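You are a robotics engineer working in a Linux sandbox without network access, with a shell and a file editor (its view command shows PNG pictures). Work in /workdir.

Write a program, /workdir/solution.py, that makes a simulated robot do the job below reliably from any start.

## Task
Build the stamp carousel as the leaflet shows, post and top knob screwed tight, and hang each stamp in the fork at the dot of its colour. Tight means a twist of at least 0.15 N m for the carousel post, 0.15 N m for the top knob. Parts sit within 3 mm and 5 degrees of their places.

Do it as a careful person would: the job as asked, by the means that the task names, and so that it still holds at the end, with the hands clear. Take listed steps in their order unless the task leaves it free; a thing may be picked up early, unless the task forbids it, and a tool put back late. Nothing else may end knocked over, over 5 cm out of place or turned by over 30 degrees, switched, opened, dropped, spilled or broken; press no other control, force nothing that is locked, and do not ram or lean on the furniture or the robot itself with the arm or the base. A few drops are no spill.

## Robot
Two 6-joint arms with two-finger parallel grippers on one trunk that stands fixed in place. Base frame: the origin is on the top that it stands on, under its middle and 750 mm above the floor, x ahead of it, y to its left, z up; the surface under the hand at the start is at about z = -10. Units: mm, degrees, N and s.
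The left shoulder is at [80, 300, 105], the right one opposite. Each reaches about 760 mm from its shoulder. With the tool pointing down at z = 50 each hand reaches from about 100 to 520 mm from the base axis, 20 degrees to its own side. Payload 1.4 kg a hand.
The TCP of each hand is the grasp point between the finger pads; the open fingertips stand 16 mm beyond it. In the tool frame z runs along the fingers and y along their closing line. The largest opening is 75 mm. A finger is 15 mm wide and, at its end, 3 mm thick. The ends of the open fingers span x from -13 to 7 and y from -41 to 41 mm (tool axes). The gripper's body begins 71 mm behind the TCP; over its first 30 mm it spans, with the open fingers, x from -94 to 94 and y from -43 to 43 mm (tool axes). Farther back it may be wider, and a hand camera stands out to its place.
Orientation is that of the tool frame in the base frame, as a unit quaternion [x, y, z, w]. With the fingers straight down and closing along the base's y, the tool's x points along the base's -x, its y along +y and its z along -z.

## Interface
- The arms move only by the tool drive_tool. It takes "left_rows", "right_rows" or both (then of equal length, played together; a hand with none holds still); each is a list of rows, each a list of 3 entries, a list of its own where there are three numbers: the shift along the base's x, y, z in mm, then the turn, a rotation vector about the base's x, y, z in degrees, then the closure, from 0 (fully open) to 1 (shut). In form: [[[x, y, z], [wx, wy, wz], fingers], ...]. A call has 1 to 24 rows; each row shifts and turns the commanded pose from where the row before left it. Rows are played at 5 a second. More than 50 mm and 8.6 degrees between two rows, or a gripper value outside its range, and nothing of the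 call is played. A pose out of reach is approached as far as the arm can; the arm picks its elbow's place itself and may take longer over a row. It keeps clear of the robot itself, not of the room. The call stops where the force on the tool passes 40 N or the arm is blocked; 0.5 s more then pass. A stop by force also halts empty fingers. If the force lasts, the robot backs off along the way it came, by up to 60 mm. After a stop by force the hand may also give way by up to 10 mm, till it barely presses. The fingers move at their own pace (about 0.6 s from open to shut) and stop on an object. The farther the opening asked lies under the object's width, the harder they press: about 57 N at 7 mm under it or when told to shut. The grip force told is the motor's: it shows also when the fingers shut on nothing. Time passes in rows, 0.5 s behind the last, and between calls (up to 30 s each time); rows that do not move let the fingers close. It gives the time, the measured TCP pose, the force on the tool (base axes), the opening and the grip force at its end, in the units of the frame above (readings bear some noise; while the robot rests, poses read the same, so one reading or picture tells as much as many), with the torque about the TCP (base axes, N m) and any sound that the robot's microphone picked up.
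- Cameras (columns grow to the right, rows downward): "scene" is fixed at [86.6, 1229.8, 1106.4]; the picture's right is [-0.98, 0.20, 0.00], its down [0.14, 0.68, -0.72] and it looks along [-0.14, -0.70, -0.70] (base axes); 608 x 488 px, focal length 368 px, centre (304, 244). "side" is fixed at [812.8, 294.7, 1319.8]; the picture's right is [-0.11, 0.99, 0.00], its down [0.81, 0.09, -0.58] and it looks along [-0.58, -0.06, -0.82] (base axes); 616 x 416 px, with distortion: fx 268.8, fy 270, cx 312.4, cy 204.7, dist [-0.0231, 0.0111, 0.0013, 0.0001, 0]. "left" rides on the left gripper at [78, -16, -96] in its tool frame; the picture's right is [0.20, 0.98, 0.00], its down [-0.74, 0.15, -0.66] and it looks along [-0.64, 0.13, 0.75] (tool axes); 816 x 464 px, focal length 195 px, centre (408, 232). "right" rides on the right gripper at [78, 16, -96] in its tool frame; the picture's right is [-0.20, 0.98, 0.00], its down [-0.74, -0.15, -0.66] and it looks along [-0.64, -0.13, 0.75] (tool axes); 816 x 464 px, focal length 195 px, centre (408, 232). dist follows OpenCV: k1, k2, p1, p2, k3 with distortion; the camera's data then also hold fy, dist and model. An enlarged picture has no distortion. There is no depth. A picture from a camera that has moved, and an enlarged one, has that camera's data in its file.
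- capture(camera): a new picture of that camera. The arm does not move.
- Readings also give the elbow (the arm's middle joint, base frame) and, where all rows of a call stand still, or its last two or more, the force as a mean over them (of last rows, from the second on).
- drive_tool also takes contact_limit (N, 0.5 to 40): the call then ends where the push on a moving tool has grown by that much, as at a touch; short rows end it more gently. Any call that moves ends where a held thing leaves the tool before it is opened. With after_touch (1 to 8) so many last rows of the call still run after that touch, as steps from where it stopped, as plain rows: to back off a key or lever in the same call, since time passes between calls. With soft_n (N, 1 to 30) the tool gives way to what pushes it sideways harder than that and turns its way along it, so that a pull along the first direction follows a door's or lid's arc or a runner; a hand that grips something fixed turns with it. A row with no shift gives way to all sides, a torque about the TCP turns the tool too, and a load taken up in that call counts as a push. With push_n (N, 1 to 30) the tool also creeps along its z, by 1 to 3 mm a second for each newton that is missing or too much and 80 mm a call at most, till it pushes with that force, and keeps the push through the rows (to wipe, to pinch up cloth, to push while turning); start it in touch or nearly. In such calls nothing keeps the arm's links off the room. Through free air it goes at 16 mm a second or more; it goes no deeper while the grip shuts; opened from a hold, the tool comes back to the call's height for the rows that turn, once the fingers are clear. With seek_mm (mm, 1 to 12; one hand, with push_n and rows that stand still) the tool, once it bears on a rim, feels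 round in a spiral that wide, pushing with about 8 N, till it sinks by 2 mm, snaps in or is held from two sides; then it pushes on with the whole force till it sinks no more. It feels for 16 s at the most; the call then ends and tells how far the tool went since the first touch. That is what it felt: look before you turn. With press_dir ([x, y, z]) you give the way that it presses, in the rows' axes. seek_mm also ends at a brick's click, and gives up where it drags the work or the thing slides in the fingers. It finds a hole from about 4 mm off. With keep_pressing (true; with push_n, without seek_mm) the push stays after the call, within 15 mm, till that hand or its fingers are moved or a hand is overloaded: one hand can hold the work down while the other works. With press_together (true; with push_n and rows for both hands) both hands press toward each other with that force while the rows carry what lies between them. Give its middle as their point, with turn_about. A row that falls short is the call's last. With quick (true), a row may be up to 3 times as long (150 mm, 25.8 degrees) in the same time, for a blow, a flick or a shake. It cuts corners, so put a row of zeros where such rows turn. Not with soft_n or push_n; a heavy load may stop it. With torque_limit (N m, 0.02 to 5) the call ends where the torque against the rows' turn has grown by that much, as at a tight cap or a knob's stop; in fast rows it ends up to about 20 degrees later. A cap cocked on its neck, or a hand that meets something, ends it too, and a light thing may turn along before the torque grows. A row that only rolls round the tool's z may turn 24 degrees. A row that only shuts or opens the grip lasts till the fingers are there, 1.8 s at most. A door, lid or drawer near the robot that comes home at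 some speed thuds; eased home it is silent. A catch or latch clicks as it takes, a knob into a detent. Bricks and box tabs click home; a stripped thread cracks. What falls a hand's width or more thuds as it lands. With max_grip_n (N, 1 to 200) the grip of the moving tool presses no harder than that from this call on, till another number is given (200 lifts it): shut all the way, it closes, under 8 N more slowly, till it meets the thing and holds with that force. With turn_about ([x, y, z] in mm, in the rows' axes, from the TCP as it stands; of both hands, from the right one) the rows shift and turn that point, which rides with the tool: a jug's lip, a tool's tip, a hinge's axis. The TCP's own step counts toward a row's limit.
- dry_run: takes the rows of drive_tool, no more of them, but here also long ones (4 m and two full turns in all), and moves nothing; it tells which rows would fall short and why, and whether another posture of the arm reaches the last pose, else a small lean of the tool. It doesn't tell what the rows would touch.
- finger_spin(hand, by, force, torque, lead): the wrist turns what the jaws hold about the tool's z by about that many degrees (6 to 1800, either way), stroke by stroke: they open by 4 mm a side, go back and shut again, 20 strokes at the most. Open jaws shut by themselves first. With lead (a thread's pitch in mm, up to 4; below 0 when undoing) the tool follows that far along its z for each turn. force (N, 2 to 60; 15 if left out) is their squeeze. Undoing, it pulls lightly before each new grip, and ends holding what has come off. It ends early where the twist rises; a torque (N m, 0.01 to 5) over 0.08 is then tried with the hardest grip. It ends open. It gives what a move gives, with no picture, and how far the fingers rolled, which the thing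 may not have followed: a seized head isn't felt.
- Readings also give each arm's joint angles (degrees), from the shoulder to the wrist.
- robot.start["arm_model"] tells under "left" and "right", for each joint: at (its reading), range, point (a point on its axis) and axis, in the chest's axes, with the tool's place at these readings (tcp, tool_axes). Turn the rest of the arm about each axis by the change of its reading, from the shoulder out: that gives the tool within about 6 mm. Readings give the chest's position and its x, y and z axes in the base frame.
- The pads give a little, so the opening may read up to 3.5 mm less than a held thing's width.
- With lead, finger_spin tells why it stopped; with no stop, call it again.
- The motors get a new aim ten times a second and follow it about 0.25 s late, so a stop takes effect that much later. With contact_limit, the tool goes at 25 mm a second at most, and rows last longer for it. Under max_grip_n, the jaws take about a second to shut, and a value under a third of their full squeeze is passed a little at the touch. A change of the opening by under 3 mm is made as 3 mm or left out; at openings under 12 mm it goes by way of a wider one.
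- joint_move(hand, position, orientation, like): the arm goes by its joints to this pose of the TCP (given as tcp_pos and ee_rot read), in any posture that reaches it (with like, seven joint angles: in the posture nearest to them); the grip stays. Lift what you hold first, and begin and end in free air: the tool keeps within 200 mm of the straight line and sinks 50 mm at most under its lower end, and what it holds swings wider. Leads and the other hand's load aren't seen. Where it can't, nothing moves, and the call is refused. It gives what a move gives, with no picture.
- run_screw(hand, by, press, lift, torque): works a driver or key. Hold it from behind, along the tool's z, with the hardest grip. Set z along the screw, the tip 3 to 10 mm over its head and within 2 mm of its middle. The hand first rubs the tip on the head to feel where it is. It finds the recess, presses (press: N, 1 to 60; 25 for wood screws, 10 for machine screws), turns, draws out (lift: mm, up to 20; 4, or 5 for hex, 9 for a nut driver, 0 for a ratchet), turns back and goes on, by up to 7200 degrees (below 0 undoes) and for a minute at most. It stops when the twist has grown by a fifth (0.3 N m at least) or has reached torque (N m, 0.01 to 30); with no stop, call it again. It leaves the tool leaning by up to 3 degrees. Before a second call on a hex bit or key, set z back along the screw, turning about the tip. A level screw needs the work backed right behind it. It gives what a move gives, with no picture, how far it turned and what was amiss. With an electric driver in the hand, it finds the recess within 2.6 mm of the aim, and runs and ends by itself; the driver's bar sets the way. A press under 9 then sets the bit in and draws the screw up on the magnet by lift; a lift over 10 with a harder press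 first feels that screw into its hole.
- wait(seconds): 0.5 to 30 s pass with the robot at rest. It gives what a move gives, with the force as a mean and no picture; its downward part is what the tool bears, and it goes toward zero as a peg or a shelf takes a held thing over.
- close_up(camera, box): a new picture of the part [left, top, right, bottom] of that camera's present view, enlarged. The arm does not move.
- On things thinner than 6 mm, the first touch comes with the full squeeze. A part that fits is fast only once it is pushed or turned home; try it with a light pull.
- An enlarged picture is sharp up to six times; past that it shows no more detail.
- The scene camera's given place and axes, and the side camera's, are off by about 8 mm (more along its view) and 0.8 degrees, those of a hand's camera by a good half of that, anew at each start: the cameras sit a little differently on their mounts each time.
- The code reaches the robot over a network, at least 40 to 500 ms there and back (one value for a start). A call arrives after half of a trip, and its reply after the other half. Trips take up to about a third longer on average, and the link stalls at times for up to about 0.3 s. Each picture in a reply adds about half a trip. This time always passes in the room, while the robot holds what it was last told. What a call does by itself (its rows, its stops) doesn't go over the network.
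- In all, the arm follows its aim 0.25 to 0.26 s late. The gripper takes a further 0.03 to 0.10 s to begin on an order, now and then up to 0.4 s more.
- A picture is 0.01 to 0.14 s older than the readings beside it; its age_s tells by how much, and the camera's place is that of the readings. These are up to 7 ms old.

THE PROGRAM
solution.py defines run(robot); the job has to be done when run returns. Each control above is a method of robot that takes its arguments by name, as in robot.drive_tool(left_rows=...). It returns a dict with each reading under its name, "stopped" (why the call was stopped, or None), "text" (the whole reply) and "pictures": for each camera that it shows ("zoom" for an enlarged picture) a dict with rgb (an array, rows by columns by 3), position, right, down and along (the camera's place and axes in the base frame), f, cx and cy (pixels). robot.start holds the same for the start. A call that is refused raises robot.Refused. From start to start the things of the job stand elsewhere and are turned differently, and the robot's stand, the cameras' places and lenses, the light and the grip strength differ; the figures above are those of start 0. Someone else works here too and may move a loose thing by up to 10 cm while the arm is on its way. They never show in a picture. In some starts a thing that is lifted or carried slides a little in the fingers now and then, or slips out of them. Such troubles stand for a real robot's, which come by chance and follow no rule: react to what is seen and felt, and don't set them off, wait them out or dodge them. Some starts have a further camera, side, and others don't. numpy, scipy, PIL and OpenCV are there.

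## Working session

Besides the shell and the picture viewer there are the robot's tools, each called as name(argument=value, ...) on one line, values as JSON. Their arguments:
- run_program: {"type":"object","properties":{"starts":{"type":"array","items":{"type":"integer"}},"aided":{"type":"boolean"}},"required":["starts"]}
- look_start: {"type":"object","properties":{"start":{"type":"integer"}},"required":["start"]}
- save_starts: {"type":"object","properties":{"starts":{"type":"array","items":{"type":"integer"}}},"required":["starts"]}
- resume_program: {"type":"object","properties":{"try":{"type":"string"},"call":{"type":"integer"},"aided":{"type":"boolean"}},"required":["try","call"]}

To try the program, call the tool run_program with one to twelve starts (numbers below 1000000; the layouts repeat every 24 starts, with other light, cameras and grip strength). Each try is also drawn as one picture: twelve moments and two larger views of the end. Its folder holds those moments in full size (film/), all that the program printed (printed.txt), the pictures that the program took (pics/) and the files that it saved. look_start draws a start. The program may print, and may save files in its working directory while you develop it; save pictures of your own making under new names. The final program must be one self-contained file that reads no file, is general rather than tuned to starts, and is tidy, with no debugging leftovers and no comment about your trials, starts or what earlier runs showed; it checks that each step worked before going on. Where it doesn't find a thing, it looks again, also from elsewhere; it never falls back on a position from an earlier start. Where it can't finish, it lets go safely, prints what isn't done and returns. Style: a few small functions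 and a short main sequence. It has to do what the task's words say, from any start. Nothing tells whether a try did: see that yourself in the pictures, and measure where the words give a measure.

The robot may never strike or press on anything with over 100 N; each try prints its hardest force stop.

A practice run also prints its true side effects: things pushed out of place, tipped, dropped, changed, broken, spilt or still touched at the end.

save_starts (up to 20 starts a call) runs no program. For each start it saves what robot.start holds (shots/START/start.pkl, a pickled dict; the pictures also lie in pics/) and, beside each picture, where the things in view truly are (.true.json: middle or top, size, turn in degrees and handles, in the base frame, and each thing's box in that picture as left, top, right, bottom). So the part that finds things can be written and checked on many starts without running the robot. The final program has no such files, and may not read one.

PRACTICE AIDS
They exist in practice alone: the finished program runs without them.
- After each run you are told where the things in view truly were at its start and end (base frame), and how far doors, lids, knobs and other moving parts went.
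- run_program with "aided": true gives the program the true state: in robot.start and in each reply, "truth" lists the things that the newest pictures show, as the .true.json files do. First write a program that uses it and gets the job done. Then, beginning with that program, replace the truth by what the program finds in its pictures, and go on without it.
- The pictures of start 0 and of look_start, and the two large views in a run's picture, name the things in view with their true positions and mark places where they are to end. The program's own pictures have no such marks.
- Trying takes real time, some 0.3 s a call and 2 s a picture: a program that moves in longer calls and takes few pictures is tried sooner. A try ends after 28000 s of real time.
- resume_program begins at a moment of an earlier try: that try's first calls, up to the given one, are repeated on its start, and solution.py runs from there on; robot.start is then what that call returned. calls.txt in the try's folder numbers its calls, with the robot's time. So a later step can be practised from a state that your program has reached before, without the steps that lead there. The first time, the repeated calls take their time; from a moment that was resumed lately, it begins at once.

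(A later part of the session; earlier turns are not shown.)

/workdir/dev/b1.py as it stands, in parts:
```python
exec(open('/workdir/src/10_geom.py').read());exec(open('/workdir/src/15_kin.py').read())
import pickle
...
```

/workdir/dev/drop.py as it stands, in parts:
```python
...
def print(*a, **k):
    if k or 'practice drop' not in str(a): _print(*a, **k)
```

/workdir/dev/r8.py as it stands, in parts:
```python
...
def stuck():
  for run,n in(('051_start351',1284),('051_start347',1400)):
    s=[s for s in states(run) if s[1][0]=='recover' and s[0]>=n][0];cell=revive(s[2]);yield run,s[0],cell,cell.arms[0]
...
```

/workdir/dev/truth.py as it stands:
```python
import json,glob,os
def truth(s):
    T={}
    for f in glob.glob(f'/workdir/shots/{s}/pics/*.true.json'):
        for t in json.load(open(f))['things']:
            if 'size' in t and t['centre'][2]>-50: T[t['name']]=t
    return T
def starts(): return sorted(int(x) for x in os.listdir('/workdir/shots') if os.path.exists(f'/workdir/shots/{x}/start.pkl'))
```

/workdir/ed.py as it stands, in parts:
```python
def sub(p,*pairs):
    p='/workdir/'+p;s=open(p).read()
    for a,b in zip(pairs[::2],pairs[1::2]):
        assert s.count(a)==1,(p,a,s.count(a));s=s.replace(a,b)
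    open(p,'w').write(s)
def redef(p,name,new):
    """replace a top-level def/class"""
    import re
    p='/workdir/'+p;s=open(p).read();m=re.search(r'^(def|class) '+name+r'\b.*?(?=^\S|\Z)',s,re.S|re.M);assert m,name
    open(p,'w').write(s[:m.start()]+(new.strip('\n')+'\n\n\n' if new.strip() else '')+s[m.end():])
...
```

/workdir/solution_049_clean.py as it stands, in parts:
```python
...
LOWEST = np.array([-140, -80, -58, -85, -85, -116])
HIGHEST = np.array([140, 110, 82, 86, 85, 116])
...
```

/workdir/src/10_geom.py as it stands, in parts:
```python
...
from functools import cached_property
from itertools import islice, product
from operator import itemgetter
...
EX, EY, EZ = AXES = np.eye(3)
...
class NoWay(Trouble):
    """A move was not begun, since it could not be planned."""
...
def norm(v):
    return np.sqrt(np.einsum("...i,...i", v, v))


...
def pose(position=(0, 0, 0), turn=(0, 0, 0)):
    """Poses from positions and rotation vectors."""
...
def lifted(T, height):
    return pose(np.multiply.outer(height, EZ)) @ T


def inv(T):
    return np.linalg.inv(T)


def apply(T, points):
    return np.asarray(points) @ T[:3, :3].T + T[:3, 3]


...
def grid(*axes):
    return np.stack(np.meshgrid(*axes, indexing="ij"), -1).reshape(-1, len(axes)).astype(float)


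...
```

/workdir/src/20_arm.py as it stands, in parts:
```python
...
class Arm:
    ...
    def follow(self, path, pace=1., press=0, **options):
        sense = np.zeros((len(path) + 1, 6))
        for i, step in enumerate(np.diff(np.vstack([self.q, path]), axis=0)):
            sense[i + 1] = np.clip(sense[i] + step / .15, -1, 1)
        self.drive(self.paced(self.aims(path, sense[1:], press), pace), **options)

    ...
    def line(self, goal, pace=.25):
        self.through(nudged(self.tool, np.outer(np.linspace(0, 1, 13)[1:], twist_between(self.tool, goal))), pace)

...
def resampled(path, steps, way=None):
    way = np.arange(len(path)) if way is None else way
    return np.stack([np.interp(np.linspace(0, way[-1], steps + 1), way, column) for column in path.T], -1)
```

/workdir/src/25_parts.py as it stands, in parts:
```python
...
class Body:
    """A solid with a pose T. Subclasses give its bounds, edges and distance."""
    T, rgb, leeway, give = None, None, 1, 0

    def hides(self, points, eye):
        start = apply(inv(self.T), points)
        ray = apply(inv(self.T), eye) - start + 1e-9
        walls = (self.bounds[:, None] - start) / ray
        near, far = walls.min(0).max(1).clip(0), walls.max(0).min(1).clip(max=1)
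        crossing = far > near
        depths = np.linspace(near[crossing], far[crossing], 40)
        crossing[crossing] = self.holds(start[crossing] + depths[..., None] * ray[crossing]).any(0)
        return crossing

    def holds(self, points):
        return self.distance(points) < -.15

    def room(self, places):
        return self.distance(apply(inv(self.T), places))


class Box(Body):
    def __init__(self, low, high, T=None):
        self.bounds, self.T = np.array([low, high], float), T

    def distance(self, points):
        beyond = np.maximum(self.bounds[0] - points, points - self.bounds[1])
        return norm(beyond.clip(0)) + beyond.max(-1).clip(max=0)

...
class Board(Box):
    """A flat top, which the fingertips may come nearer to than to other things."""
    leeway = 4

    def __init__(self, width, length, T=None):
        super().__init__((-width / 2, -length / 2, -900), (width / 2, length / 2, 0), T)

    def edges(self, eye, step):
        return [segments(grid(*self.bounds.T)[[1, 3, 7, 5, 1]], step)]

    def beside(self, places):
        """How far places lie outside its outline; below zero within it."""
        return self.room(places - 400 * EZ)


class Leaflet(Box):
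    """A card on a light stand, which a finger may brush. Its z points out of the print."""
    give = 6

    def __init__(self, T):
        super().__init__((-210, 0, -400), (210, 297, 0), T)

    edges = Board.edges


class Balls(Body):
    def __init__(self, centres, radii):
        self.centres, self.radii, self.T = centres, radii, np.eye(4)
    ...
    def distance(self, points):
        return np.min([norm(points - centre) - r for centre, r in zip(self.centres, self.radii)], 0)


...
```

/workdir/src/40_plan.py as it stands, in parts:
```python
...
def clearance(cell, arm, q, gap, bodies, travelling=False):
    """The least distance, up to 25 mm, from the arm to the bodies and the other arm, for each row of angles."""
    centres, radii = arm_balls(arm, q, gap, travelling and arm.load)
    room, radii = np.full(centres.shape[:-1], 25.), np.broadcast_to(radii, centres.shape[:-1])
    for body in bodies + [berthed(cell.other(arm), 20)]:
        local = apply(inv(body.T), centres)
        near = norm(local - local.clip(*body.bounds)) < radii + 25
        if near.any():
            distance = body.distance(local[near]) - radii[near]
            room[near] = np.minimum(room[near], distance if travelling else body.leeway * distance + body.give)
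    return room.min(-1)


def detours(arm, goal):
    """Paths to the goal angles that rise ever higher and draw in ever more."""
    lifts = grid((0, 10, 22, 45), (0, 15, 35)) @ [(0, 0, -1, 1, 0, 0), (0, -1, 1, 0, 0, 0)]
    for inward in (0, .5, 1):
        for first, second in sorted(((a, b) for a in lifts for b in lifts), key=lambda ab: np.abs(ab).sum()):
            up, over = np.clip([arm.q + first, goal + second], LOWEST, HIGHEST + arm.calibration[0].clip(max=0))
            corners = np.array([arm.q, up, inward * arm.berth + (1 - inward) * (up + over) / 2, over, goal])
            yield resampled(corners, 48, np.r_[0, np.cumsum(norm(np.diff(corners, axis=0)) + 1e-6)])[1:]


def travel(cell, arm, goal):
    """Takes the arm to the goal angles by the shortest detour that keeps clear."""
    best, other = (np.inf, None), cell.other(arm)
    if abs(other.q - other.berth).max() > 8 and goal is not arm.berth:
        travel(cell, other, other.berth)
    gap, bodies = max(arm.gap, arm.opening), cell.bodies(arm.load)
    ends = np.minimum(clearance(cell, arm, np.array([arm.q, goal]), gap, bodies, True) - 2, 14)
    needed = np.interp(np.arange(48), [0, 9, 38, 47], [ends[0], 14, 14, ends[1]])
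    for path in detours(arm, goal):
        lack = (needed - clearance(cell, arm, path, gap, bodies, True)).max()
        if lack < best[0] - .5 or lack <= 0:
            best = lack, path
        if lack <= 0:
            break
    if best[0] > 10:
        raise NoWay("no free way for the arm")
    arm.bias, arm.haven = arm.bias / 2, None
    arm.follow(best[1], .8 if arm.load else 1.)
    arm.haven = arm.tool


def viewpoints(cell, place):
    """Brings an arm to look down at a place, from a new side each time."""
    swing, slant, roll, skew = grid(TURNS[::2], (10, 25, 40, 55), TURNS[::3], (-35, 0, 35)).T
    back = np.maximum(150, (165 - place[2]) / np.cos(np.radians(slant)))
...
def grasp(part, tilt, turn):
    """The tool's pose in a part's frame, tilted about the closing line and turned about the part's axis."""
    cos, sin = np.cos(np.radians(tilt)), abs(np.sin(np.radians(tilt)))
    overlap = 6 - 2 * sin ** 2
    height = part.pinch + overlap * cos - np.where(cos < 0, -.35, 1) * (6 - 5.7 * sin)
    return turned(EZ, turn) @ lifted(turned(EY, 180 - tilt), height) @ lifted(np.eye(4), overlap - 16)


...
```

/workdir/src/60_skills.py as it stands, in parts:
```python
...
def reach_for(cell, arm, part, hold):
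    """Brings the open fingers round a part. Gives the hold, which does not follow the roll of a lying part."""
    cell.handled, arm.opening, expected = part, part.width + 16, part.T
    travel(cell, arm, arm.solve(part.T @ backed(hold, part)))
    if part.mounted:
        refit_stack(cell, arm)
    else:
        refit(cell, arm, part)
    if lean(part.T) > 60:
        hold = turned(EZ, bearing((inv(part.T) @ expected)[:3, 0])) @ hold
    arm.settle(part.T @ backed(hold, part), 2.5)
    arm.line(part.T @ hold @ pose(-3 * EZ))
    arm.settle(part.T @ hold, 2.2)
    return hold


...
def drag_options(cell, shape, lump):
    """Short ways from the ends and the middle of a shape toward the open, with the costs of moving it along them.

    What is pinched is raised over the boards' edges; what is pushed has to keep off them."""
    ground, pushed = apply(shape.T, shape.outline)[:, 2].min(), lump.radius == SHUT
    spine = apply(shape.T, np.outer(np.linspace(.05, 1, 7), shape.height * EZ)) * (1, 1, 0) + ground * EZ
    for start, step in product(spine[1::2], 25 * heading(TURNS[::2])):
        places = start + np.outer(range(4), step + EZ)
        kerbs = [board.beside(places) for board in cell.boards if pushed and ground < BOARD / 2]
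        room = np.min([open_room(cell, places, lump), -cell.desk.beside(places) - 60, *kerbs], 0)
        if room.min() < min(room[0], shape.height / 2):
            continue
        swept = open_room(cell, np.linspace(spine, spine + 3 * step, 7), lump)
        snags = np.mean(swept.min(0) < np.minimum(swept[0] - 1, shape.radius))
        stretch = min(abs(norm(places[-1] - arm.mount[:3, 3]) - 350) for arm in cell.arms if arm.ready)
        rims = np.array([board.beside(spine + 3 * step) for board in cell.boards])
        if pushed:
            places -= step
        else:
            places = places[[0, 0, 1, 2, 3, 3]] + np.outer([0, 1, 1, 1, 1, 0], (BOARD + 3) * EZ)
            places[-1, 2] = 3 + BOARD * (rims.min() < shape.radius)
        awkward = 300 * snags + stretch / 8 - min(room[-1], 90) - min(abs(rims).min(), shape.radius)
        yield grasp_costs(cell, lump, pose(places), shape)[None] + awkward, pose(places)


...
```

```bash
cd /workdir; cat src/80_main.py; cat dev/r8.py; cat ed.py; cat mk.sh
```

```text
# ---------------------------------------------------------------- recovery

def leave_load(cell, arm):
    """Puts the held part down on a free spot, standing or lying as it is held, and as level as the arm allows."""
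    part, lying = arm.load, lean(arm.load.T) > 45
    spots = islice(free_spots(cell, part, max(part.radius, lying * part.height / 2)), 20)
    swings = turned(arm.tool[:3, 1], [0, -10, 10, -20, 20]) @ (part.T if lying else aligned(part.T))
    for T, spot in product(swings, spots):
        poses = laid(part, T, spot @ turned(EZ, TURNS))
        q = arm.solve(np.array(lifting(poses)) @ inv(part.in_hand))
        room = np.minimum(arm.slack(q), clearance(cell, arm, q, part.width + 12, cell.bodies(part))).min(0)
        if room.max() > 3:
            return put_down(cell, arm, poses[np.where(room > 3, norm(q[0] - arm.q), np.inf).argmin()])
    raise Trouble(f"no place to leave the {part.name}")


def free_hand(cell, arm):
    """Draws a hand back into the open, and puts down what it still holds."""
    if arm.load:
        arm.grip(0, CARRYING_GRIP)
        arm.load = arm.load if arm.pinches(arm.load) else None
    if not arm.load and not arm.opening:
        arm.grip(max(arm.gap, cell.handled.width) + 12)
    start = arm.tool
    way_out = 15 * EZ if arm.haven is None else (arm.haven - start)[:3, 3]
    if norm(way_out) > 4:
        arm.haven = None
        with suppress(Trouble):
            arm.line(lifted(start, max(0, way_out[2])))
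            arm.line(pose(way_out) @ start)
    arm.commands.clear()
    if arm.load:
        leave_load(cell, arm)


def respot(cell, group, spot, levels):
    """Finds the wheel or the foot again, first near where it was. Gives the arm that looks at it."""
    before = group.T
    for middle in (T[:3, 3] for T in (before, cell.boards[0].T, cell.foot.T)):
        places = middle * (1, 1, 0) + grid(*2 * [np.arange(-140, 141, 4)], levels)
        for arm in islice(viewpoints(cell, middle), 3):
            if spot(group, View(arm), places) > .45:
                return next(viewpoints(cell, group.T[:3, 3]), arm)
            group.T = before
    raise Trouble(f"cannot find the {group.first.name}")


def refit_fallen(cell, arm, wheel):
    """Measures the wheel where it may lie aslant on other things."""
    stages = [(np.vstack(tipped(wheel.T, angle)[:, None] @ spins(wheel, np.arange(-12, 13, 4))), 21)
              for angle in (5, 11, 17, 23)]
    if track(wheel, close_view(arm, wheel), stages, 6 * [15], cell.stack(Part), heights=np.arange(-20, 21, 5)) < .55:
        raise Trouble("cannot make out how the wheel lies")


def relocate(cell):
    """Finds the wheel and the carousel again."""
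    wheel, stand = cell.wheel, Group(cell.stack(Part))
    levels = [SEATS["wheel"]] if wheel.done else [SEATS["wheel"], BOARD, BOARD + 22]
    arm = respot(cell, Group([wheel] + cell.stack(Stamp)), spot_wheel, levels)
    wheel.mounted = wheel.T[2, 3] > SEATS["collar"]
    if wheel.mounted:
        stand.T = pose(wheel.T[:3, 3] * (1, 1, 0))
    else:
        refit_fallen(cell, arm, wheel)
        arm = respot(cell, stand, spot_foot, [0])
    refit_stack(cell, arm)


def inspect(cell, parts):
    """Looks from several sides whether parts are at their places on the carousel."""
    for arm in islice(viewpoints(cell, cell.stack(Part)[-1].middle), 3):
        refit_stack(cell, arm)
        for part in list(parts):
            good = check_seat(cell, arm, part)
            part.done = good and isinstance(part, Stamp)
            if good:
                parts.remove(part)
        if not parts:
            break


def recheck_round(cell, place):
    """Looks whether the loose parts near a place still rest as they did."""
    near = [part for part in cell.loose() if part is not cell.wheel and norm((part.middle - place)[:2]) < 75]
    for arm in islice(viewpoints(cell, place), 1 if near else 0):
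        for part in near:
            try:
                refit(cell, arm, part)
            except Trouble:
                part.lose()


def recover(cell, part):
    """Frees the hands, and finds out anew where the carousel and the parts in doubt are."""
    try:
        for arm in cell.arms:
            free_hand(cell, arm)
    finally:
        for doubtful in {part, cell.handled} - {None, cell.wheel, *(arm.load for arm in cell.arms)}:
            if not doubtful.mounted:
                doubtful.lose()
    relocate(cell)
    inspect(cell, {part, *cell.stack(Stamp)} - {cell.wheel})
    if cell.handled in cell.missing():
        recheck_round(cell, cell.handled.lost_at)
    search_desk(cell)
    if part.T is None:
        raise Trouble(f"cannot find the {part.name}")


# ---------------------------------------------------------------- the job

HANGING_ORDER = ["yellow", "green", "blue", "red", "black", "orange", "white", "purple"]
TRIES = 10


def undone(cell):
    names = [*SEATS, *(colour + " stamp" for colour in HANGING_ORDER)]
    return [cell.parts[name] for name in names if not cell.parts[name].done]


def attempt(robot, cell, part, make_room):
    """Tries once to install a part. After the last one, it checks that all stamps still hang."""
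    try:
        if cell.upset or part.T is None:
            recover(cell, part)
        cell.upset = False
        if make_room and not part.mounted:
            clear_round(cell, part.middle, part.radius + 30, part, cell.wheel)
        install(cell, part)
        if not undone(cell):
            inspect(cell, cell.stack(Stamp))
    except (Trouble, ValueError, robot.Refused) as trouble:
        print(f"Setback with the {part.name}: {trouble}")
        cell.upset, part.done = True, False
        for arm in cell.arms:
            arm.shunned.append(arm.q)


def build(robot, cell):
    """Installs the parts in their order; a stamp that cannot be hung is passed over."""
    tries = Counter()
    while pending := [part for part in undone(cell) if tries[part] < TRIES or part.name in SEATS]:
        if tries[pending[0]] == TRIES:
            break
        tries[pending[0]] += 1
        attempt(robot, cell, pending[0], make_room=tries[pending[0]] % 4 == 0)


def stand_clear(robot, cell):
    for arm in 2 * cell.arms:
        with suppress(Trouble, ValueError, robot.Refused):
            free_hand(cell, arm)
            if abs(arm.q - arm.berth).max() > 8:
                travel(cell, arm, arm.berth)


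def run(robot):
    cell = Cell(robot)
    try:
        survey(cell)
        build(robot, cell)
    except (Trouble, ValueError, robot.Refused) as trouble:
        print(f"Cannot begin: {trouble}")
    stand_clear(robot, cell)
    left = ", ".join(part.name for part in undone(cell))
    print(f"Not done: {left}" if left else "The carousel is built and all stamps hang.")
from off import *
def why(cell,arm,q):
    c,r=arm_balls(arm,q,max(arm.gap,arm.opening),arm.load);o=[]
    for i,b in enumerate(cell.bodies(arm.load)+[berthed(cell.other(arm),20)]):
        e=b.room(c)-r
        if e.min()<14:o.append((getattr(b,'name',type(b).__name__),b.T[:3,3].round().tolist(),round(float(e.min())),int(np.unravel_index(e.argmin(),e.shape)[-1])))
    return o
def stuck():
  for run,n in(('051_start351',1284),('051_start347',1400)):
    s=[s for s in states(run) if s[1][0]=='recover' and s[0]>=n][0];cell=revive(s[2]);yield run,s[0],cell,cell.arms[0]
if __name__=='__main__':
  for run,n,cell,arm in stuck():
    print(run,n,arm.q.round(),arm.tool[:3,3].round(),arm.load and arm.load.name,why(cell,arm,arm.q))
    P=list(detours(arm,arm.berth));C=[clearance(cell,arm,p,max(arm.gap,arm.opening),cell.bodies(arm.load),True) for p in P];k=np.argmax([c.min() for c in C])
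    print(C[k].round()[:24],why(cell,arm,P[k][C[k].argmin()]))
def sub(p,*pairs):
    p='/workdir/'+p;s=open(p).read()
    for a,b in zip(pairs[::2],pairs[1::2]):
        assert s.count(a)==1,(p,a,s.count(a));s=s.replace(a,b)
    open(p,'w').write(s)
def redef(p,name,new):
    """replace a top-level def/class"""
    import re
    p='/workdir/'+p;s=open(p).read();m=re.search(r'^(def|class) '+name+r'\b.*?(?=^\S|\Z)',s,re.S|re.M);assert m,name
    open(p,'w').write(s[:m.start()]+(new.strip('\n')+'\n\n\n' if new.strip() else '')+s[m.end():])
def method(p,name,new,nth=0):
    """replace a method"""
    import re
    p='/workdir/'+p;s=open(p).read();m=list(re.finditer(r'^    def '+name+r'\b.*?\n(?=\n    \S|\n\n|\n*\Z)',s,re.S|re.M))[nth]
    open(p,'w').write(s[:m.start()]+(new.strip('\n')+'\n'+s[m.end():] if new.strip() else s[m.end()+1:]))
#!/bin/bash
cd /workdir; cat "$@" > solution.py; python3 -m py_compile solution.py
```

```bash
cd /workdir; cat src/30_view.py src/55_find.py
```

```text
# ---------------------------------------------------------------- pictures

# Cuts through a finger, in the tool's frame: z, back x, front x, thickness.
FINGER = np.array([(16, -5.7, 5.7, 2.8), (-10.8, -30, 5.8, 7.6), (-22, -42, 6, 12.1), (-64, -94, 7, 31)])


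def hand_blocks(gap):
    """Convex point sets that cover the hand as its own camera sees it."""
    blocks = [grid((-100, 7), (-50, 50), (-67, -120))]
    for side in (-1, 1):
        cuts = [grid((back - m, front + m), side * (gap / 2 + np.array([-m, thick + m])), [z + m])
                for (z, back, front, thick), m in zip(FINGER, (.6, .8, 1.2, 2.5))]
        blocks += [np.vstack(pair) for pair in zip(cuts, cuts[1:])]
    return blocks


def sample(image, uv):
    """The image's values at pixel positions; zero outside it."""
    flat = np.clip(uv, -9, 3e4).reshape(-1, 2).astype(np.float32)
    out = cv2.remap(image, np.resize(flat, (len(flat) // 512 + 1, 512, 2)), None, cv2.INTER_LINEAR)
    return out.reshape((-1,) + image.shape[2:])[:len(flat)].reshape(uv.shape[:-1] + image.shape[2:])


def likeness(colours, rgb):
    """How well colours match a given one, from 0 to 1, allowing for shade."""
    mix = np.float32([(1 / 3, 1, 0), (1 / 3, -1, 1), (1 / 3, 0, -1)])
    wanted = np.log(np.float32(rgb) + 12) @ mix
    allowed = np.float32([.45, *.1 + .25 * abs(wanted[1:])])
    return np.exp(-norm((np.log(colours + 12) @ mix - wanted) / allowed) ** 2 / 2)


class View:
    """A new picture from a hand's camera, enlarged to a span in mm round a point if one is given."""

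    def __init__(self, arm, point=None, span=None):
        if point is None:
            picture = arm.robot.capture(camera=arm.name)["pictures"][arm.name]
        else:
            picture = arm.robot.close_up(camera=arm.name, box=self.box(arm, point, span))["pictures"]["zoom"]
        self.f, self.centre = picture["f"], np.array([picture["cx"], picture["cy"]]) - .5
        self.arm, self.state, self.gap = arm, (arm.motors, arm.play), arm.gap
        self.image = cv2.GaussianBlur(np.float32(picture["rgb"] * arm.balance), (0, 0), 1.0)
        self.locate()

    @staticmethod
    def box(arm, point, span):
        whole = arm.robot.start["pictures"][arm.name]
        size, v = np.array(whole["rgb"].shape[1::-1]), apply(inv(arm.tool @ arm.camera), point)
        depth = max(v[2], 1)
        half = size / 2 * np.clip(whole["f"] * span * norm(v) / depth ** 2 / size[1], 1 / 6, 1)
        middle = np.clip(whole["f"] * v[:2] / depth + (whole["cx"], whole["cy"]), half, size - half)
        return np.r_[middle - half, middle + half].round().astype(int).tolist()

    def locate(self):
        """Places the camera by the arm's present calibration, and masks the hand."""
        self.tool = self.arm.tool_at(*self.state)
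        self.T = self.tool @ self.arm.camera
        self.eye = self.T[:3, 3]
        self.free = np.pad(np.full(np.array(self.image.shape[:2]) - 6, 2, np.uint8), 3)
        for block in hand_blocks(self.gap):
            outline = self.project(apply(self.tool, block)).clip(-3e4, 3e4).astype(np.int32)
            cv2.fillConvexPoly(self.free, cv2.convexHull(outline), 1)

    def project(self, points):
        v = (points - self.eye) @ self.T[:3, :3]
        return self.centre + self.f * v[..., :2] / np.maximum(v[..., 2:], .01)

    def scale(self, point):
        """Pixels to the millimetre at a point."""
        return self.f / max((point - self.eye) @ self.T[:3, 2], 30)

    def open_at(self, points, uv):
        """Whether the hand leaves points in sight at the given pixels."""
        points, eye = apply(inv(self.tool), points), apply(inv(self.tool), self.eye)
        exits = points + (eye - points) * (5 - points[..., :1]) / (eye[0] - points[..., :1] + 1e-9)
        between = (np.maximum(abs(points), abs(exits))[..., 1] < self.gap / 2 + 1) & (exits[..., 2] > -60)
        return sample(self.free, uv) > ((points[..., 0] < 8) & ~between)

    def shows(self, points, bodies=()):
        shown = self.open_at(points, self.project(points))
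        for body in bodies:
            shown[shown] = ~body.hides(points[shown], self.eye)
        return shown

    def edges(self, body, others=()):
        """The points of a body's edges that should be in sight, with their directions."""
        step = max(6 / self.scale(body.T[:3, 3]), norm(body.bounds[1] - body.bounds[0]) / 120)
        points, along = joined(body.edges(apply(inv(body.T), self.eye), step))
        points, along = apply(body.T, points), along @ body.T[:3, :3].T
        shown = self.shows(points, {body, *others})
        return points[shown], along[shown]

    def trace(self, points, along):
        """Where edge points fall in the picture, and their normals there."""
        uv = self.project(points)
        return uv, unit(self.project(points + .1 * along) - uv)[:, ::-1] * [1, -1]

    def contrast(self, body, shifts, blur, others=()):
        """For each shift of a body, how well its edges stand out within blur (mm)."""
        points, along = (column[::len(column) // 120 + 1] for column in self.edges(body, others))
        across = self.trace(points, along)[1] * max(1.5, blur * self.scale(body.T[:3, 3]))
        uv = self.project(points + shifts[:, None])
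        a, b = sample(self.image, uv + across), sample(self.image, uv - across)
        free = self.open_at(points, uv + across) & self.open_at(points, uv - across)
        step = (a - b) / ((a + b).mean(-1, keepdims=True) / 2 + 25) * free[..., None]
        step /= np.hypot(norm(step), .25)[..., None]
        return np.sqrt((step[:, 1:] * step[:, :-1]).sum(-1).clip(0)).sum(1) / (len(points) + 8)

    def tint(self, body, shifts):
        """For each shift of a body, how much of it shows its own colour."""
        if body.rgb is None:
            return 0
        points = apply(body.T, body.core)
        uv = self.project(points + shifts[:, None])
        return (likeness(sample(self.image, uv), body.rgb) * self.open_at(points, uv)).mean(1)

    def match(self, points, along, origin, reach):
        """Seeks each point's edge within reach (pixels) along its normal.

        Gives the offsets, how clear each edge is, and how the offsets answer to a twist about origin."""
        uv, normal = self.trace(points, along)
        k = np.arange(-reach - 1, reach + 1.01, .5)
        line, aside = uv[:, None] + k[:, None] * normal[:, None], normal[:, None, ::-1] * [1, -1]
        colour = sum(sample(self.image, line + a * aside) for a in (-2, 0, 2)) / 3
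        slope = norm(colour[:, 2:] - colour[:, :-2]) / (colour.mean((1, 2))[:, None] + 25)
        a, b, c = slope[:, :-2], slope[:, 1:-1], slope[:, 2:]
        merit = b * (b >= a) * (b >= c) * np.exp(-(k[2:-2] / reach) ** 2) * self.open_at(points[:, None], line[:, 2:-2])
        best = np.arange(len(uv)), merit.argmax(1)
        a, b, c = a[best], b[best], c[best]
        offset = k[2:-2][best[1]] + .5 * np.clip(.5 * (a - c) / (a - 2 * b + c - 1e-9), -1, 1)
        pull = 10 * np.stack([((self.project(points + .1 * axis) - uv) * normal).sum(1) for axis in AXES], 1)
        return (offset, np.clip(b / .03, 0, 1) ** 2 * (merit[best] > 0),
                np.c_[pull, np.radians(np.cross(points - origin, pull))])


def robust_step(matches, sofar, prior):
    """The twist that best meets the matched edges, and their information on it."""
    offset, clear, slope, noise = (np.concatenate(column) for column in zip(*matches))
    step = np.zeros(6)
    for widen in (3, 2, 1.5, 1, 1):
        trust = clear / noise ** 2 / (1 + ((offset - slope @ step) / (widen * noise)) ** 2) / 6
        information = slope.T * trust @ slope
        step = np.linalg.solve(information + prior, slope.T @ (trust * offset) - prior @ sofar)
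    met = (abs(offset - slope @ step) < 1.5 * noise) * clear
    return step, information, met.sum() / (len(met) + 8)


def fit(body, views, spread, others=(), reach=3., frame=np.eye(4)):
    """Moves a body onto its edges in the views; spread is the doubt in its pose along the frame's axes.

    Gives the share of the edges that were met, and the information on the pose."""
    start, axes = body.T, np.kron(np.eye(2), frame[:3, :3]) / spread
    for mm in np.r_[np.geomspace(reach, .5, 5), .5]:
        origin, matches = body.T[:3, 3], []
        for view in views:
            pixels = np.clip(mm * view.scale(origin), 2, 30)
            points, along = view.edges(body, others)
            matches.append((*view.match(points, along, origin, pixels), np.full(len(points), pixels / 4)))
        step, information, share = robust_step(matches, twist_between(start, body.T), axes @ axes.T)
        body.T = nudged(body.T, step)
    return share, information


def search(body, views, poses, radius, step, others=(), heights=(0,), axes=AXES, disagree=0):
    """Puts the body at the one of the poses, shifted within radius, where it stands out best. Gives that score.

    The views may disagree on the shift by some steps."""
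    span = step * np.arange(-(radius // step), radius // step + 1)
    shifts, scores = grid(span, span, heights) @ axes, []
    for body.T in poses:
        seen = [view.contrast(body, shifts, .6 * step, others) + view.tint(body, shifts) / 2 for view in views]
        seen = np.reshape(seen, (len(views), len(span), len(span), -1))
        for _ in range(disagree):
            seen = .05 * seen + .95 * ndimage.maximum_filter(seen, (1, 3, 3, 1))
        scores.append(seen.mean(0).ravel())
    which, shift = np.unravel_index(np.argmax(scores), np.shape(scores))
    body.T = pose(shifts[shift]) @ poses[which]
    return np.max(scores)


def track(body, view, stages, spread, others=(), frame=np.eye(4), heights=(0,)):
    """Fits a body, searching ever wider sets of poses till it fits well. Gives the share of its edges met."""
    best = -1, body.T
    for poses, radius in stages:
        search(body, [view], poses, radius, max(1.3, radius / 7), others, heights, frame[:3, :3].T)
        share = fit(body, [view], spread, others, 2.5, frame)[0]
        if share > best[0] + .06:
            best = share, body.T
        if share > .6:
            break
    share, body.T = best
    return share


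# ---------------------------------------------------------------- finding the small parts

WOOD = 143, 116, 80
CERTAIN = 1.15
UPTURNED = .2  # odds for an upturned knob, which looks much like an upright one


def votes(colours, rgb):
    """The share of the views that show a colour, for each place."""
    shown = ~colours.mask[..., 0]
    return sum(likeness(seen, rgb) * sure for seen, sure in zip(colours.data, shown)) / (shown.sum(0) + 1)


def patches(cell, part, places, own, plain):
    """The places of a grid where a part's colour makes a small patch, best on plain ground; the clearest first."""
    ring = abs(norm(grid(*2 * [np.arange(-5, 6)])) - 5).reshape(11, 11, 1) < .6
    own_round, plain_round = (ndimage.convolve(share, ring / ring.sum()) for share in (own, plain))
    strength = (ndimage.gaussian_filter(own, (1, 1, 0)) - own_round) * (plain_round + .25)
    places, strength = places[strength > .06], strength[strength > .06]
    strength *= np.all([body.room(places) > 2 for body in cell.bodies()], 0)
    strength *= (cell.desk.beside(places) < -10) & (norm((places - cell.foot.middle)[:, :2]) > 18)
    if part.lost_at is not None:
        strength *= np.exp(-norm(places - part.lost_at) / 200)
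    while strength.any():
        place = places[strength.argmax()]
        strength[norm(places - place) < 30] = 0
        if list(resting_poses(cell, part, place)):
            yield place


def resting_poses(cell, part, place):
    """For each way that a part may rest with its colour at a place, the poses that it may be swung to."""
    column = np.linspace(place * (1, 1, 0), place, 50)
    ground = column[np.any([body.room(column) <= 0 for body in cell.bodies()], 0)][-1]
    level = ground[2] <= BOARD + 2 and min(abs(board.beside(place)) for board in cell.boards) > 2.2 * part.radius
    for rest in part.rests:
        rest = laid(part, rest, np.eye(4))
        core, propped = apply(rest, part.core), 0 < lean(rest) < 45
        if core[:, 2].min() - 16 < place[2] - ground[2] < core[:, 2].max() + 20 and not (propped and level):
            span = 360 if lean(rest) else 180 if isinstance(part, Stamp) else 1
            swings = np.arange(0, span, min(12, 600 / part.height))
            yield turned(EZ, swings, ground) @ pose(-core.mean(0) * (1, 1, 0)) @ rest


def likeliest(part, views, poses):
    """The few of the poses that look best in the views, each shifted to where it does."""
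    found = [(search(part, views, [T], 12 + part.height / 4, 3, disagree=2), part.T) for T in poses]
    return [T for _, T in sorted(found, key=itemgetter(0))[-3:]]


def try_pose(part, views, guess, others):
    """Fits a part in each view by itself, from a guess. Gives a score, up to about 2, and the poses.

    Where poses look alike, standing goes before lying, and lying before leaning."""
    scores, poses, tilt = [], [], 4 if lean(guess) > 1 else .7
    for view in views:
        share = track(part, view, [([guess], 11)], (3, 3, 3, tilt, tilt, 8), others)
        scores.append(share + search(part, [view], [part.T], 0, 1, others) - tilt / 40)
        poses.append(part.T)
    return np.mean(scores) - .1 * (1 < lean(guess) < 45), poses[np.argmax(scores)], poses


def label_vote(view, stamp, T):
    """Above zero where a view puts the label on the -y side of a stamp at T, below zero on the other.

    A side that shows neither lettered paper nor plain wood is hidden by something, and tells nothing."""
    stamp.T = T
    facing = unit(apply(inv(T), view.eye) - 10 * EZ)[1]
    strip = apply(T, grid(np.arange(-13, 13, .5), [10.2 * np.sign(facing)], (8, 10, 12)))
    colours = sample(view.image, view.project(strip[view.shows(strip, [stamp])]))
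    if len(colours) < 60:
        return 0
    shade = np.log(colours.mean(1) + 12)
    steps = abs(shade[6:] - shade[:-6])
    paper = np.percentile(steps, 70) > .08 and np.mean(abs(warmth(colours) - .06) < .14) > .5
    wood = np.percentile(steps, 90) < .07 and np.mean(abs(warmth(colours) - .28) < .11) > .8 and abs(facing) > .25
    return facing * (wood - 2 * paper)


def examine(cell, part, place):
    """Looks at a place from several sides. Gives how well the part fits what rests there, and in which pose."""
    ghost, views, others = copy.copy(part), [], cell.loose() + cell.stack(Wheel, Stamp)
    ways, best = list(resting_poses(cell, part, place)), (0, None)
    for arm in islice(viewpoints(cell, place), 6 if isinstance(part, Stamp) else 4):
        views = views[-1:] + [View(arm, place, 50 + 1.3 * part.height)]
        if len(views) < 2:
            continue
        guesses = [T for poses in ways for T in likeliest(ghost, views, poses)]
        fits = [try_pose(ghost, views, T, others) for T in guesses]
        score, T, poses = max(fits, key=lambda found: found[0] + UPTURNED * (lean(found[1]) > 150))
        side = sum(map(label_vote, views, 2 * [ghost], poses)) if isinstance(part, Stamp) else 1
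        search(ghost, views, [T @ turned(EZ, 180 * (side < 0))], 10, 2, others, np.arange(-8, 9, 2))
        best = max(best, (score if abs(side) > .2 else min(score, CERTAIN), ghost.T), key=itemgetter(0))
        if not .75 < best[0] <= CERTAIN:
            break
    return best


def find_parts(cell, views):
    """Looks for the small parts whose places are not known; the tall ones first, whose ends look like others."""
    spans = [np.arange(low, high, 5) for low, high in cell.desk.bounds.T[:2].clip(-650, 650)]
    places = apply(cell.desk.T, grid(*spans, (12, 20, 56, 90))).reshape(*map(len, spans), -1, 3)
    places = places if cell.wheel.mounted else places[:, :, :-1]
    colours = colours_at(views, places, cell.stack(Wheel))
    plain = votes(colours, WOOD)
    plain[..., 3:] = .5
    for part in sorted(cell.missing(), key=lambda part: -part.height):
        best = (.95 if np.ptp(part.rgb) > 40 else 1.04), None
        for place in islice(patches(cell, part, places, votes(colours, part.rgb), plain), 6):
            best = max(best, examine(cell, part, place), key=itemgetter(0))
            if best[0] > CERTAIN:
                break
        part.T = best[1]


def survey(cell):
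    """Calibrates the arms that are needed, and finds everything on the desk."""
    views = look_round(cell, cell.arms[0])
    cell.foot.mounted = True
    find_desk(cell, views)
    find_furnishings(cell, views)
    if min(board.T[1, 3] for board in cell.boards) < -150:
        views += look_round(cell, cell.arms[1])
    with suppress(Trouble):
        find_parts(cell, views)
        search_desk(cell)


def search_desk(cell):
    """Looks for missing parts round where they were lost, the carousel and the boards, and from the lookouts."""
    if cell.missing():
        places = [part.lost_at for part in cell.missing() if part.lost_at is not None]
        places += [body.T[:3, 3] for body in [cell.foot] + cell.boards]
        views = [View(arm) for place in places for arm in islice(viewpoints(cell, place), 3)]
        views += [view for arm in cell.arms if arm.ready for view in tour(cell, arm, LOOKOUTS[::2])]
        fit_boards(cell, views, (40, 40))
        find_parts(cell, views)
```

```bash
cd /workdir/dev; python3 r8.py; cat sim.py; cat simall.sh; nproc
```

```text
051_start351 1284 [-138.   28.    7.   78.    8.   18.] [-99. 109.  48.] orange stamp []
[ 25.  25.  25.  25.  25.  25.  25.  25.   5. -10. -16. -13.  -2.  13.  18.  25.  25.  25.  25.  25.  25.  25.  23.  21.] [('pillar', [0.0, 0.0, 85.0], -16, 8)]
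051_start347 1416 [-137.   38.    5.   86.    7.    9.] [-79. 132.  30.] None []
[ 24.  25.  25.  25.  25.  15.   4.  -5. -10. -23. -19. -16. -13. -10. -10. -14. -11.  -3.   5.   7.  10.  12.  14.  16.] [('Box', [60.0, 300.0, 0.0], -6, 34), ('pillar', [60.0, 300.0, 0.0], -23, 33)]
"""planner-only simulation on true layouts"""
from off import *
import off,traceback
from truth import truth,starts
NAMES={'foot':'carousel foot','post':'carousel post','collar':'brass collar','wheel':'stamp wheel','spacer':'nylon spacer','knob':'top knob'}
class Rob: pass
def drive(s,aims,pace=1.,rest=4,**o):
    s.motors=s.aim=np.array(aims[-1]);s.gap=s.opening if s.opening else getattr(s,'w',0);s.gn=o.get('max_grip_n',getattr(s,'gn',200));s.twist=.1 if s.gn<100 else .5
    if s.load:s.load.T=s.tool@s.load.in_hand
Arm.drive=drive;Arm.present_aim=lambda s:s.aim;Arm.lead=lambda s,q,sense,press=0:0*q+1e-6*sense
Arm.settle=lambda s,g,t=0:s.follow(s.solve(g)[None])
for f in('refit','refit_stack','measure_load','check_seat'):setattr(off,f,lambda *a,**k:1)
off.lower=lambda arm,T,s=0:arm.follow(arm.solve(T@inv(arm.load.in_hand))[None]) or True
out=[];_r=off.reach_for;_s=off.set_aside;_t=off.travel
def rf(cell,arm,part,hold):
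    arm.w=part.width;r=_r(cell,arm,part,hold);out.append(f"{arm.name[0].upper()}{180-np.degrees(np.arctan2(-hold[2,0],hold[2,2]))%360:.0f}");return r
off.reach_for=rf
def sa(cell,part,*a):out.append('('+part.name[:3]);_s(cell,part,*a);out.append(')')
off.set_aside=sa
_d=off.drag_out
def dg(cell,part):
    T=part.T;out.append('DRAG');W=[];ch=off.cheapest
    def spy(*a):r=ch(*a);W.append(r[0]);return r
    off.cheapest=spy
    for a in cell.arms:a.w=30
    try:_d(cell,part)
    finally:part.T=T;off.cheapest=ch
    if not W or abs(part.lost_at-W[-1][-1,:3,3]).max()>1:return
    d=W[-1][-1,:3,3]-W[-1][0,:3,3];part.T=pose(d*(1,1,0))@T;out.append(str(d[:2].round().astype(int)));raise Dragged
class Dragged(Exception):pass
off.drag_out=dg
def do(cell,p):
    for _ in range(4):
        try:return install(cell,p)
        except Dragged:pass
    raise Trouble('drags')
def make(s):
    T=truth(s);rob=Rob();rob.start=pickle.load(open(f'/workdir/shots/{s}/start.pkl','rb'));cell=Cell(rob);rng=np.random.default_rng(s)
    z0=T['carousel foot']['foot_top_z'][0]
    for n,p in cell.parts.items():
        t=T.get(NAMES.get(n)) or next((t for m,t in T.items() if m.endswith('stamp') and n.endswith('stamp') and m.split()[0]==n.split()[0]),None)
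        if not t:continue
        if s%24==11 and n=='post':rng=np.random.default_rng(59);rng.choice([-1,1])
        ax=(EY if t['tilt']>90 and 'stamp' in n else EX)*rng.choice([-1,1])
        p.T=turned(EZ,t['yaw']-90*(n=='wheel'),np.array(t['centre'])-z0*EZ)@turned(ax,t['tilt'])@pose(-p.height/2*EZ)
    K=cell.parts['wheel'].T@turned(EZ,90);K[2,3]=8;y=bearing(K[:3,0]);y=min((-90,-139,180,-180),key=lambda a:abs(a-y))
    cell.boards=[Board(230,270,K@pose((18.5,-26,0))),Board(150,250,K@pose((473.5,-38,0)))]
    D=turned(EZ,y,apply(K,(268,-40,-8)));cell.desk=Board(1200,800,D);cell.walls=[Box((-25,-2000,0),(500,2000,2000),D@turned(EZ,a)@pose(d*EX)) for a,d in((90,400),(180,600))]
    L=T.get('carousel leaflet');cell.fixtures.append(Leaflet((turned(EZ,L['yaw'],(*L['centre'][:2],0))@pose(-96.5*EY) if L else D@pose((0,190,0)))@turned(EX,63.3)))
    cell.parts['foot'].mounted=True;cell.pegs=[pillar([(4, 0), (4, 12)], T) for T in cell.boards[0].T @ pose([(89, 115, 0), (-18, 26, 0)])]
    for a in cell.arms:
        a.calibration[3,2]=-z0
        if a.name=='left' or cell.parts['foot'].T[1,3]<60:a.ready=True;a.berth=PARKED;a.motors=PARKED.copy()
    return cell
if __name__=='__main__':
  for s in [int(x) for x in sys.argv[1:]] or starts():
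    cell=make(s);out.clear();t0=time.time()
    for n in [*SEATS,*(c+' stamp' for c in HANGING_ORDER)]:
        p=cell.parts[n];out.append(' '+n[:3]+':')
        if p.T is None:continue
        try:do(cell,p)
        except Trouble as e:
            out.append(f'!!{e} {[x.name for x in traceback.extract_tb(e.__traceback__)][2:]}')
            if n in SEATS:break
            for a in cell.arms:a.load=None;a.motors=a.berth.copy()
            p.T=None
    print(s,''.join(out),f'{time.time()-t0:.0f}s',flush=True)
a=("$@"); h=$((${#a[@]}/2)); export OMP_NUM_THREADS=1 OPENBLAS_NUM_THREADS=1
(python3 sim.py ${a[@]:0:$h} > /tmp/a.txt 2>&1 &  python3 sim.py ${a[@]:$h} >/tmp/b.txt 2>&1; wait); cat /tmp/a.txt /tmp/b.txt | sed -E 's/ [a-z@]+:([LR](0|8|16|24|32|-12))?( |$)/ /g; s/ [a-z@]+:([LR](0|8|16|24|32|-12))?( |$)/ /g; s/ [a-z@]+:([LR](0|8|16|24|32|-12))?( |$)/ /g;s/ [a-z@]+:([LR](0|8|16|24|32|-12))?( |$)/ /g;s/ [a-z@]+:([LR](0|8|16|24|32|-12))?( |$)/ /g'
2
```

```bash
cd /workdir; cat > /tmp/e.py <<'EOF'
from ed import *
redef('src/40_plan.py','detours','''
def detours(arm, goal):
    """The corners of paths to the goal angles that rise ever higher and draw in ever more."""
    lifts = grid((0, 10, 22, 45), (0, 15, 35)) @ [(0, 0, -1, 1, 0, 0), (0, -1, 1, 0, 0, 0)]
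    for inward in (0, .5, 1):
        for first, second in sorted(product(lifts, lifts), key=lambda pair: np.abs(pair).sum()):
            up, over = within_limits(arm, [arm.q + first, goal + second])
            yield np.array([up, inward * arm.berth + (1 - inward) * (up + over) / 2, over])


def within_limits(arm, q):
    return np.clip(q, LOWEST, HIGHEST + arm.calibration[0].clip(max=0))


def clear_path(cell, arm, goal):
    """The shortest detour to the goal angles that keeps clear. Where none does, the best is bent till it does."""
    gap, bodies = max(arm.gap, arm.opening), cell.bodies(arm.load)
    first, last = np.minimum(clearance(cell, arm, np.array([arm.q, goal]), gap, bodies, True) - 2, 14)
    least, best_corners, best_path = np.inf, None, None
    bent = (within_limits(arm, best_corners + bend) for bend in np.random.normal(0, 8, (500, 3, 6)) if least > 6)
    for corners in chain(detours(arm, goal), bent):
        path = np.vstack([arm.q, corners, goal])
        way = np.r_[0, np.cumsum(norm(np.diff(path, axis=0)) + 1e-6)]
        path = resampled(path, max(48, int(way[-1] / 3)), way)[1:]
        needed = np.interp(np.linspace(0, 1, len(path)), [0, .2, .8, 1], [first, 14, 14, last])
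        lack = (needed - clearance(cell, arm, path, gap, bodies, True)).max()
        if lack <= 0:
            return path
        if lack < least - .5:
            least, best_corners, best_path = lack, corners, path
    if least > 10:
        raise NoWay("no free way for the arm")
    return best_path
''')
redef('src/40_plan.py','travel','''
def travel(cell, arm, goal):
    """Takes the arm to the goal angles, with the other arm out of the way."""
    other = cell.other(arm)
    if abs(other.q - other.berth).max() > 8 and goal is not arm.berth:
        travel(cell, other, other.berth)
    path = clear_path(cell, arm, goal)
    arm.bias, arm.haven = arm.bias / 2, None
    arm.follow(path, .8 if arm.load else 1.)
    arm.haven = arm.tool
''')
sub('src/10_geom.py','from itertools import islice, product','from itertools import chain, islice, product')
EOF
python3 /tmp/e.py 2>&1 || (cd /workdir; PYTHONPATH=/workdir python3 /tmp/e.py); cd dev; cat > s1.py <<'EOF'
from r8 import *
for run,n,cell,arm in stuck():
  for seed in range(4):
    np.random.seed(seed);t=time.time()
    try:
        p=clear_path(cell,arm,arm.berth);c=clearance(cell,arm,resampled(p,400),max(arm.gap,arm.opening),cell.bodies(arm.load),True)
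        print(run,len(p),c.min().round(1),round(time.time()-t,1),p[::len(p)//6].round().tolist())
    except NoWay as e:print(run,e,round(time.time()-t,1))
EOF
python3 s1.py
```

```text
051_start351 81 11.3 4.7 [[-138.0, 25.0, 7.0, 79.0, 8.0, 17.0], [-134.0, -10.0, 2.0, 83.0, 3.0, 4.0], [-122.0, -36.0, -6.0, 85.0, 1.0, -1.0], [-89.0, -39.0, -20.0, 84.0, 7.0, 14.0], [-59.0, -40.0, -25.0, 81.0, 8.0, 23.0], [-33.0, -35.0, -3.0, 76.0, -7.0, 13.0], [-4.0, -22.0, 13.0, 66.0, -1.0, 2.0]]
051_start351 105 10.4 8.3 [[-139.0, 25.0, 6.0, 79.0, 8.0, 17.0], [-137.0, -18.0, -11.0, 83.0, 1.0, 9.0], [-90.0, -36.0, -6.0, 84.0, 8.0, 5.0], [-42.0, -53.0, -0.0, 85.0, 14.0, 0.0], [-2.0, -54.0, 14.0, 74.0, -5.0, 13.0], [32.0, -52.0, 27.0, 63.0, -23.0, 23.0], [3.0, -23.0, 16.0, 65.0, -2.0, 2.0]]
051_start351 84 10.6 4.6 [[-139.0, 26.0, 5.0, 79.0, 7.0, 17.0], [-140.0, -2.0, -22.0, 83.0, -2.0, 5.0], [-112.0, -21.0, -21.0, 78.0, -4.0, 12.0], [-76.0, -39.0, -14.0, 71.0, -3.0, 23.0], [-37.0, -44.0, -11.0, 75.0, -0.0, 23.0], [-2.0, -43.0, -7.0, 80.0, 2.0, 18.0]]
051_start351 76 9.8 4.6 [[-139.0, 25.0, 7.0, 79.0, 7.0, 18.0], [-140.0, -9.0, 6.0, 84.0, -3.0, 22.0], [-114.0, -27.0, 2.0, 83.0, -4.0, 18.0], [-81.0, -41.0, -2.0, 81.0, -3.0, 11.0], [-49.0, -50.0, 4.0, 83.0, 2.0, 9.0], [-17.0, -55.0, 13.0, 84.0, 8.0, 8.0], [-3.0, -27.0, 15.0, 69.0, 2.0, 2.0]]
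051_start347 114 8.4 4.9 [[-137.0, 36.0, 5.0, 86.0, 6.0, 10.0], [-139.0, -19.0, 12.0, 85.0, -6.0, 19.0], [-105.0, -26.0, 9.0, 82.0, -21.0, 27.0], [-55.0, -15.0, 4.0, 78.0, -32.0, 30.0], [-16.0, -32.0, 6.0, 74.0, -10.0, -0.0], [24.0, -50.0, 8.0, 70.0, 12.0, -30.0]]
051_start347 91 7.9 4.5 [[-137.0, 36.0, 6.0, 86.0, 7.0, 9.0], [-134.0, -8.0, 18.0, 81.0, 9.0, 11.0], [-107.0, -30.0, 26.0, 82.0, 9.0, 10.0], [-63.0, -38.0, 29.0, 84.0, 10.0, 9.0], [-19.0, -47.0, 26.0, 80.0, 16.0, 13.0], [18.0, -51.0, 22.0, 74.0, 19.0, 15.0], [0.0, -20.0, 15.0, 65.0, 0.0, 0.0]]
051_start347 97 8.4 6.1 [[-137.0, 36.0, 6.0, 86.0, 6.0, 10.0], [-138.0, -10.0, 17.0, 85.0, -3.0, 20.0], [-110.0, -32.0, 22.0, 83.0, -11.0, 18.0], [-66.0, -40.0, 23.0, 80.0, -12.0, 10.0], [-40.0, -50.0, 25.0, 81.0, 27.0, 5.0], [-18.0, -45.0, 22.0, 77.0, 35.0, 1.0], [0.0, -20.0, 15.0, 65.0, 0.0, 0.0]]
051_start347 100 8.5 3.9 [[-137.0, 36.0, 6.0, 86.0, 6.0, 10.0], [-132.0, -7.0, 21.0, 86.0, -2.0, 24.0], [-110.0, -32.0, 24.0, 81.0, -13.0, 24.0], [-70.0, -40.0, 14.0, 73.0, -29.0, 8.0], [-42.0, -44.0, 6.0, 65.0, -27.0, -2.0], [-46.0, -38.0, 5.0, 58.0, 21.0, 1.0], [-8.0, -23.0, 13.0, 64.0, 4.0, 0.0]]
```

```bash
cd /workdir; cat > /tmp/e.py <<'EOF'
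from ed import *
sub('src/80_main.py','''            arm.line(pose(way_out) @ start)
''','''            arm.line(pose(way_out) @ start)
            arm.haven = arm.tool
''')
sub('src/60_skills.py','''        awkward = 300 * snags + stretch / 8 - min(room[-1], 90) - min(abs(rims).min(), shape.radius)
''','''        behind = max(0, 150 - places[-1, 0])
        awkward = 300 * snags + stretch / 8 + behind - min(room[-1], 90) - min(abs(rims).min(), shape.radius)
''','''    arm.line(part.T @ hold @ pose(-3 * EZ))
''','''    arm.line(lifted(part.T @ hold, 4), .2)
''')
sub('src/25_parts.py','''    T, rgb, leeway, give = None, None, 1, 0
''','''    T = rgb = None
''','''        return self.distance(apply(inv(self.T), places))

''','''        return self.distance(apply(inv(self.T), places))

    def leeway(self, distance, radii):
        """What the distances to balls of the hand count for in a grasp."""
        return distance

''','''    """A flat top, which the fingertips may come nearer to than to other things."""
    leeway = 4
''','''    """A flat top, which the fingertips, but not the bulk of the hand, may come nearer to than to other things."""
''','''        return self.room(places - 400 * EZ)
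''','''        return self.room(places - 400 * EZ)

    def leeway(self, distance, radii):
        return 4 * distance - 2 * (radii - 1.4).clip(max=12)
''','''    give = 6
''','','''    edges = Board.edges
''','''    edges = Board.edges

    def leeway(self, distance, radii):
        return distance + 6
''')
sub('src/40_plan.py','''            room[near] = np.minimum(room[near], distance if travelling else body.leeway * distance + body.give)
''','''            room[near] = np.minimum(room[near], distance if travelling else body.leeway(distance, radii[near]))
''')
EOF
PYTHONPATH=/workdir python3 /tmp/e.py; grep -n "leeway\|give" src/*.py; cd dev; time bash simall.sh 0 1 2 3 4 5 6 7 11 16 19 22 29 47
```

```text
src/15_kin.py:22:    """The angles that give a tool pose; the elbow comes out straight where it is too far."""
src/25_parts.py:11:    """A solid with a pose T. Subclasses give its bounds, edges and distance."""
src/25_parts.py:30:    def leeway(self, distance, radii):
src/25_parts.py:61:    def leeway(self, distance, radii):
src/25_parts.py:73:    def leeway(self, distance, radii):
src/30_view.py:25:    """How well colours match a given one, from 0 to 1, allowing for shade."""
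src/30_view.py:33:    """A new picture from a hand's camera, enlarged to a span in mm round a point if one is given."""
src/30_view.py:73:        """Whether the hand leaves points in sight at the given pixels."""
src/40_plan.py:61:    """Centres and radii of balls that fill the arm, for each row of angles; finer if given a gap."""
src/40_plan.py:86:            room[near] = np.minimum(room[near], distance if travelling else body.leeway(distance, radii[near]))
The post is tightened with 0.40 N m.
The knob is tightened with 0.40 N m.
0  pos:(bluL0)(posL105)(posL90)(posL80)L-55L0 kno:L16L0 yel:(blaL8)L8 gre:(greL-90)L55 14s
The post is tightened with 0.40 N m.
The knob is tightened with 0.40 N m.
1  pos:(bluR8)R-55R8 kno:R40R16 yel:(whiR8)R8 7s
The post is tightened with 0.40 N m.
The knob is tightened with 0.40 N m.
2  pos:(posL-70)R62R24 spa:(spaL-12)R24 kno:(knoL-12)R16R24 yel:(whiR8)R8 whi:(whiR0)R24 pur:(purR70)R48 19s
The post is tightened with 0.40 N m.
The knob is tightened with 0.40 N m.
3  pos:L32L16 kno:L16L24 gre:(bluL8)L24 pur:(purL24)L16 5s
The post is tightened with 0.40 N m.
The knob is tightened with 0.40 N m.
4  pos:(blaR8)R24R8 kno:R16R8 5s
The post is tightened with 0.40 N m.
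The knob is tightened with 0.40 N m.
5  pos:(bluR8)(blaR8)R24R0 kno:R32R16 yel:(whiR8)R8 7s
The post is tightened with 0.40 N m.
The knob is tightened with 0.40 N m.
6  pos:L16R24 kno:L24R40 ora:(oraR0)L16 9s
The post is tightened with 0.40 N m.
The knob is tightened with 0.40 N m.
7  pos:L24L0 kno:L16L16 yel:(blaL8)L8 4s
11  pos:(posL-90)(posL-70)(posL-70)(posL-70)!!no way to bring the post to its place ['install', 'stack_on', 'fetch'] 6s
The post is tightened with 0.40 N m.
The knob is tightened with 0.40 N m.
16  pos:(blaL8)L24L8 kno:L16L24 4s
The post is tightened with 0.40 N m.
The knob is tightened with 0.40 N m.
19  pos:R16R0 kno:R48R0 yel:(bluR8)R0 ora:(oraR-70)(oraR55)R8 10s
The post is tightened with 0.40 N m.
The knob is tightened with 0.40 N m.
22  pos:(blaL8)L32L24 kno:L16L24 gre:(bluL8)(greL-55)L8 11s
The post is tightened with 0.40 N m.
The knob is tightened with 0.40 N m.
29  pos:(bluR8)(blaR8)R16R0 kno:R32R0 yel:(whiR8)(yelR-12)R8 14s
The post is tightened with 0.40 N m.
The knob is tightened with 0.40 N m.
47  pos:(blaR8)L24R8 spa:(spaL-40)R24 kno:R16R16 ora:(oraR80)R55 9s
real	1m6.381s
user	2m2.412s
sys	0m0.861s
```

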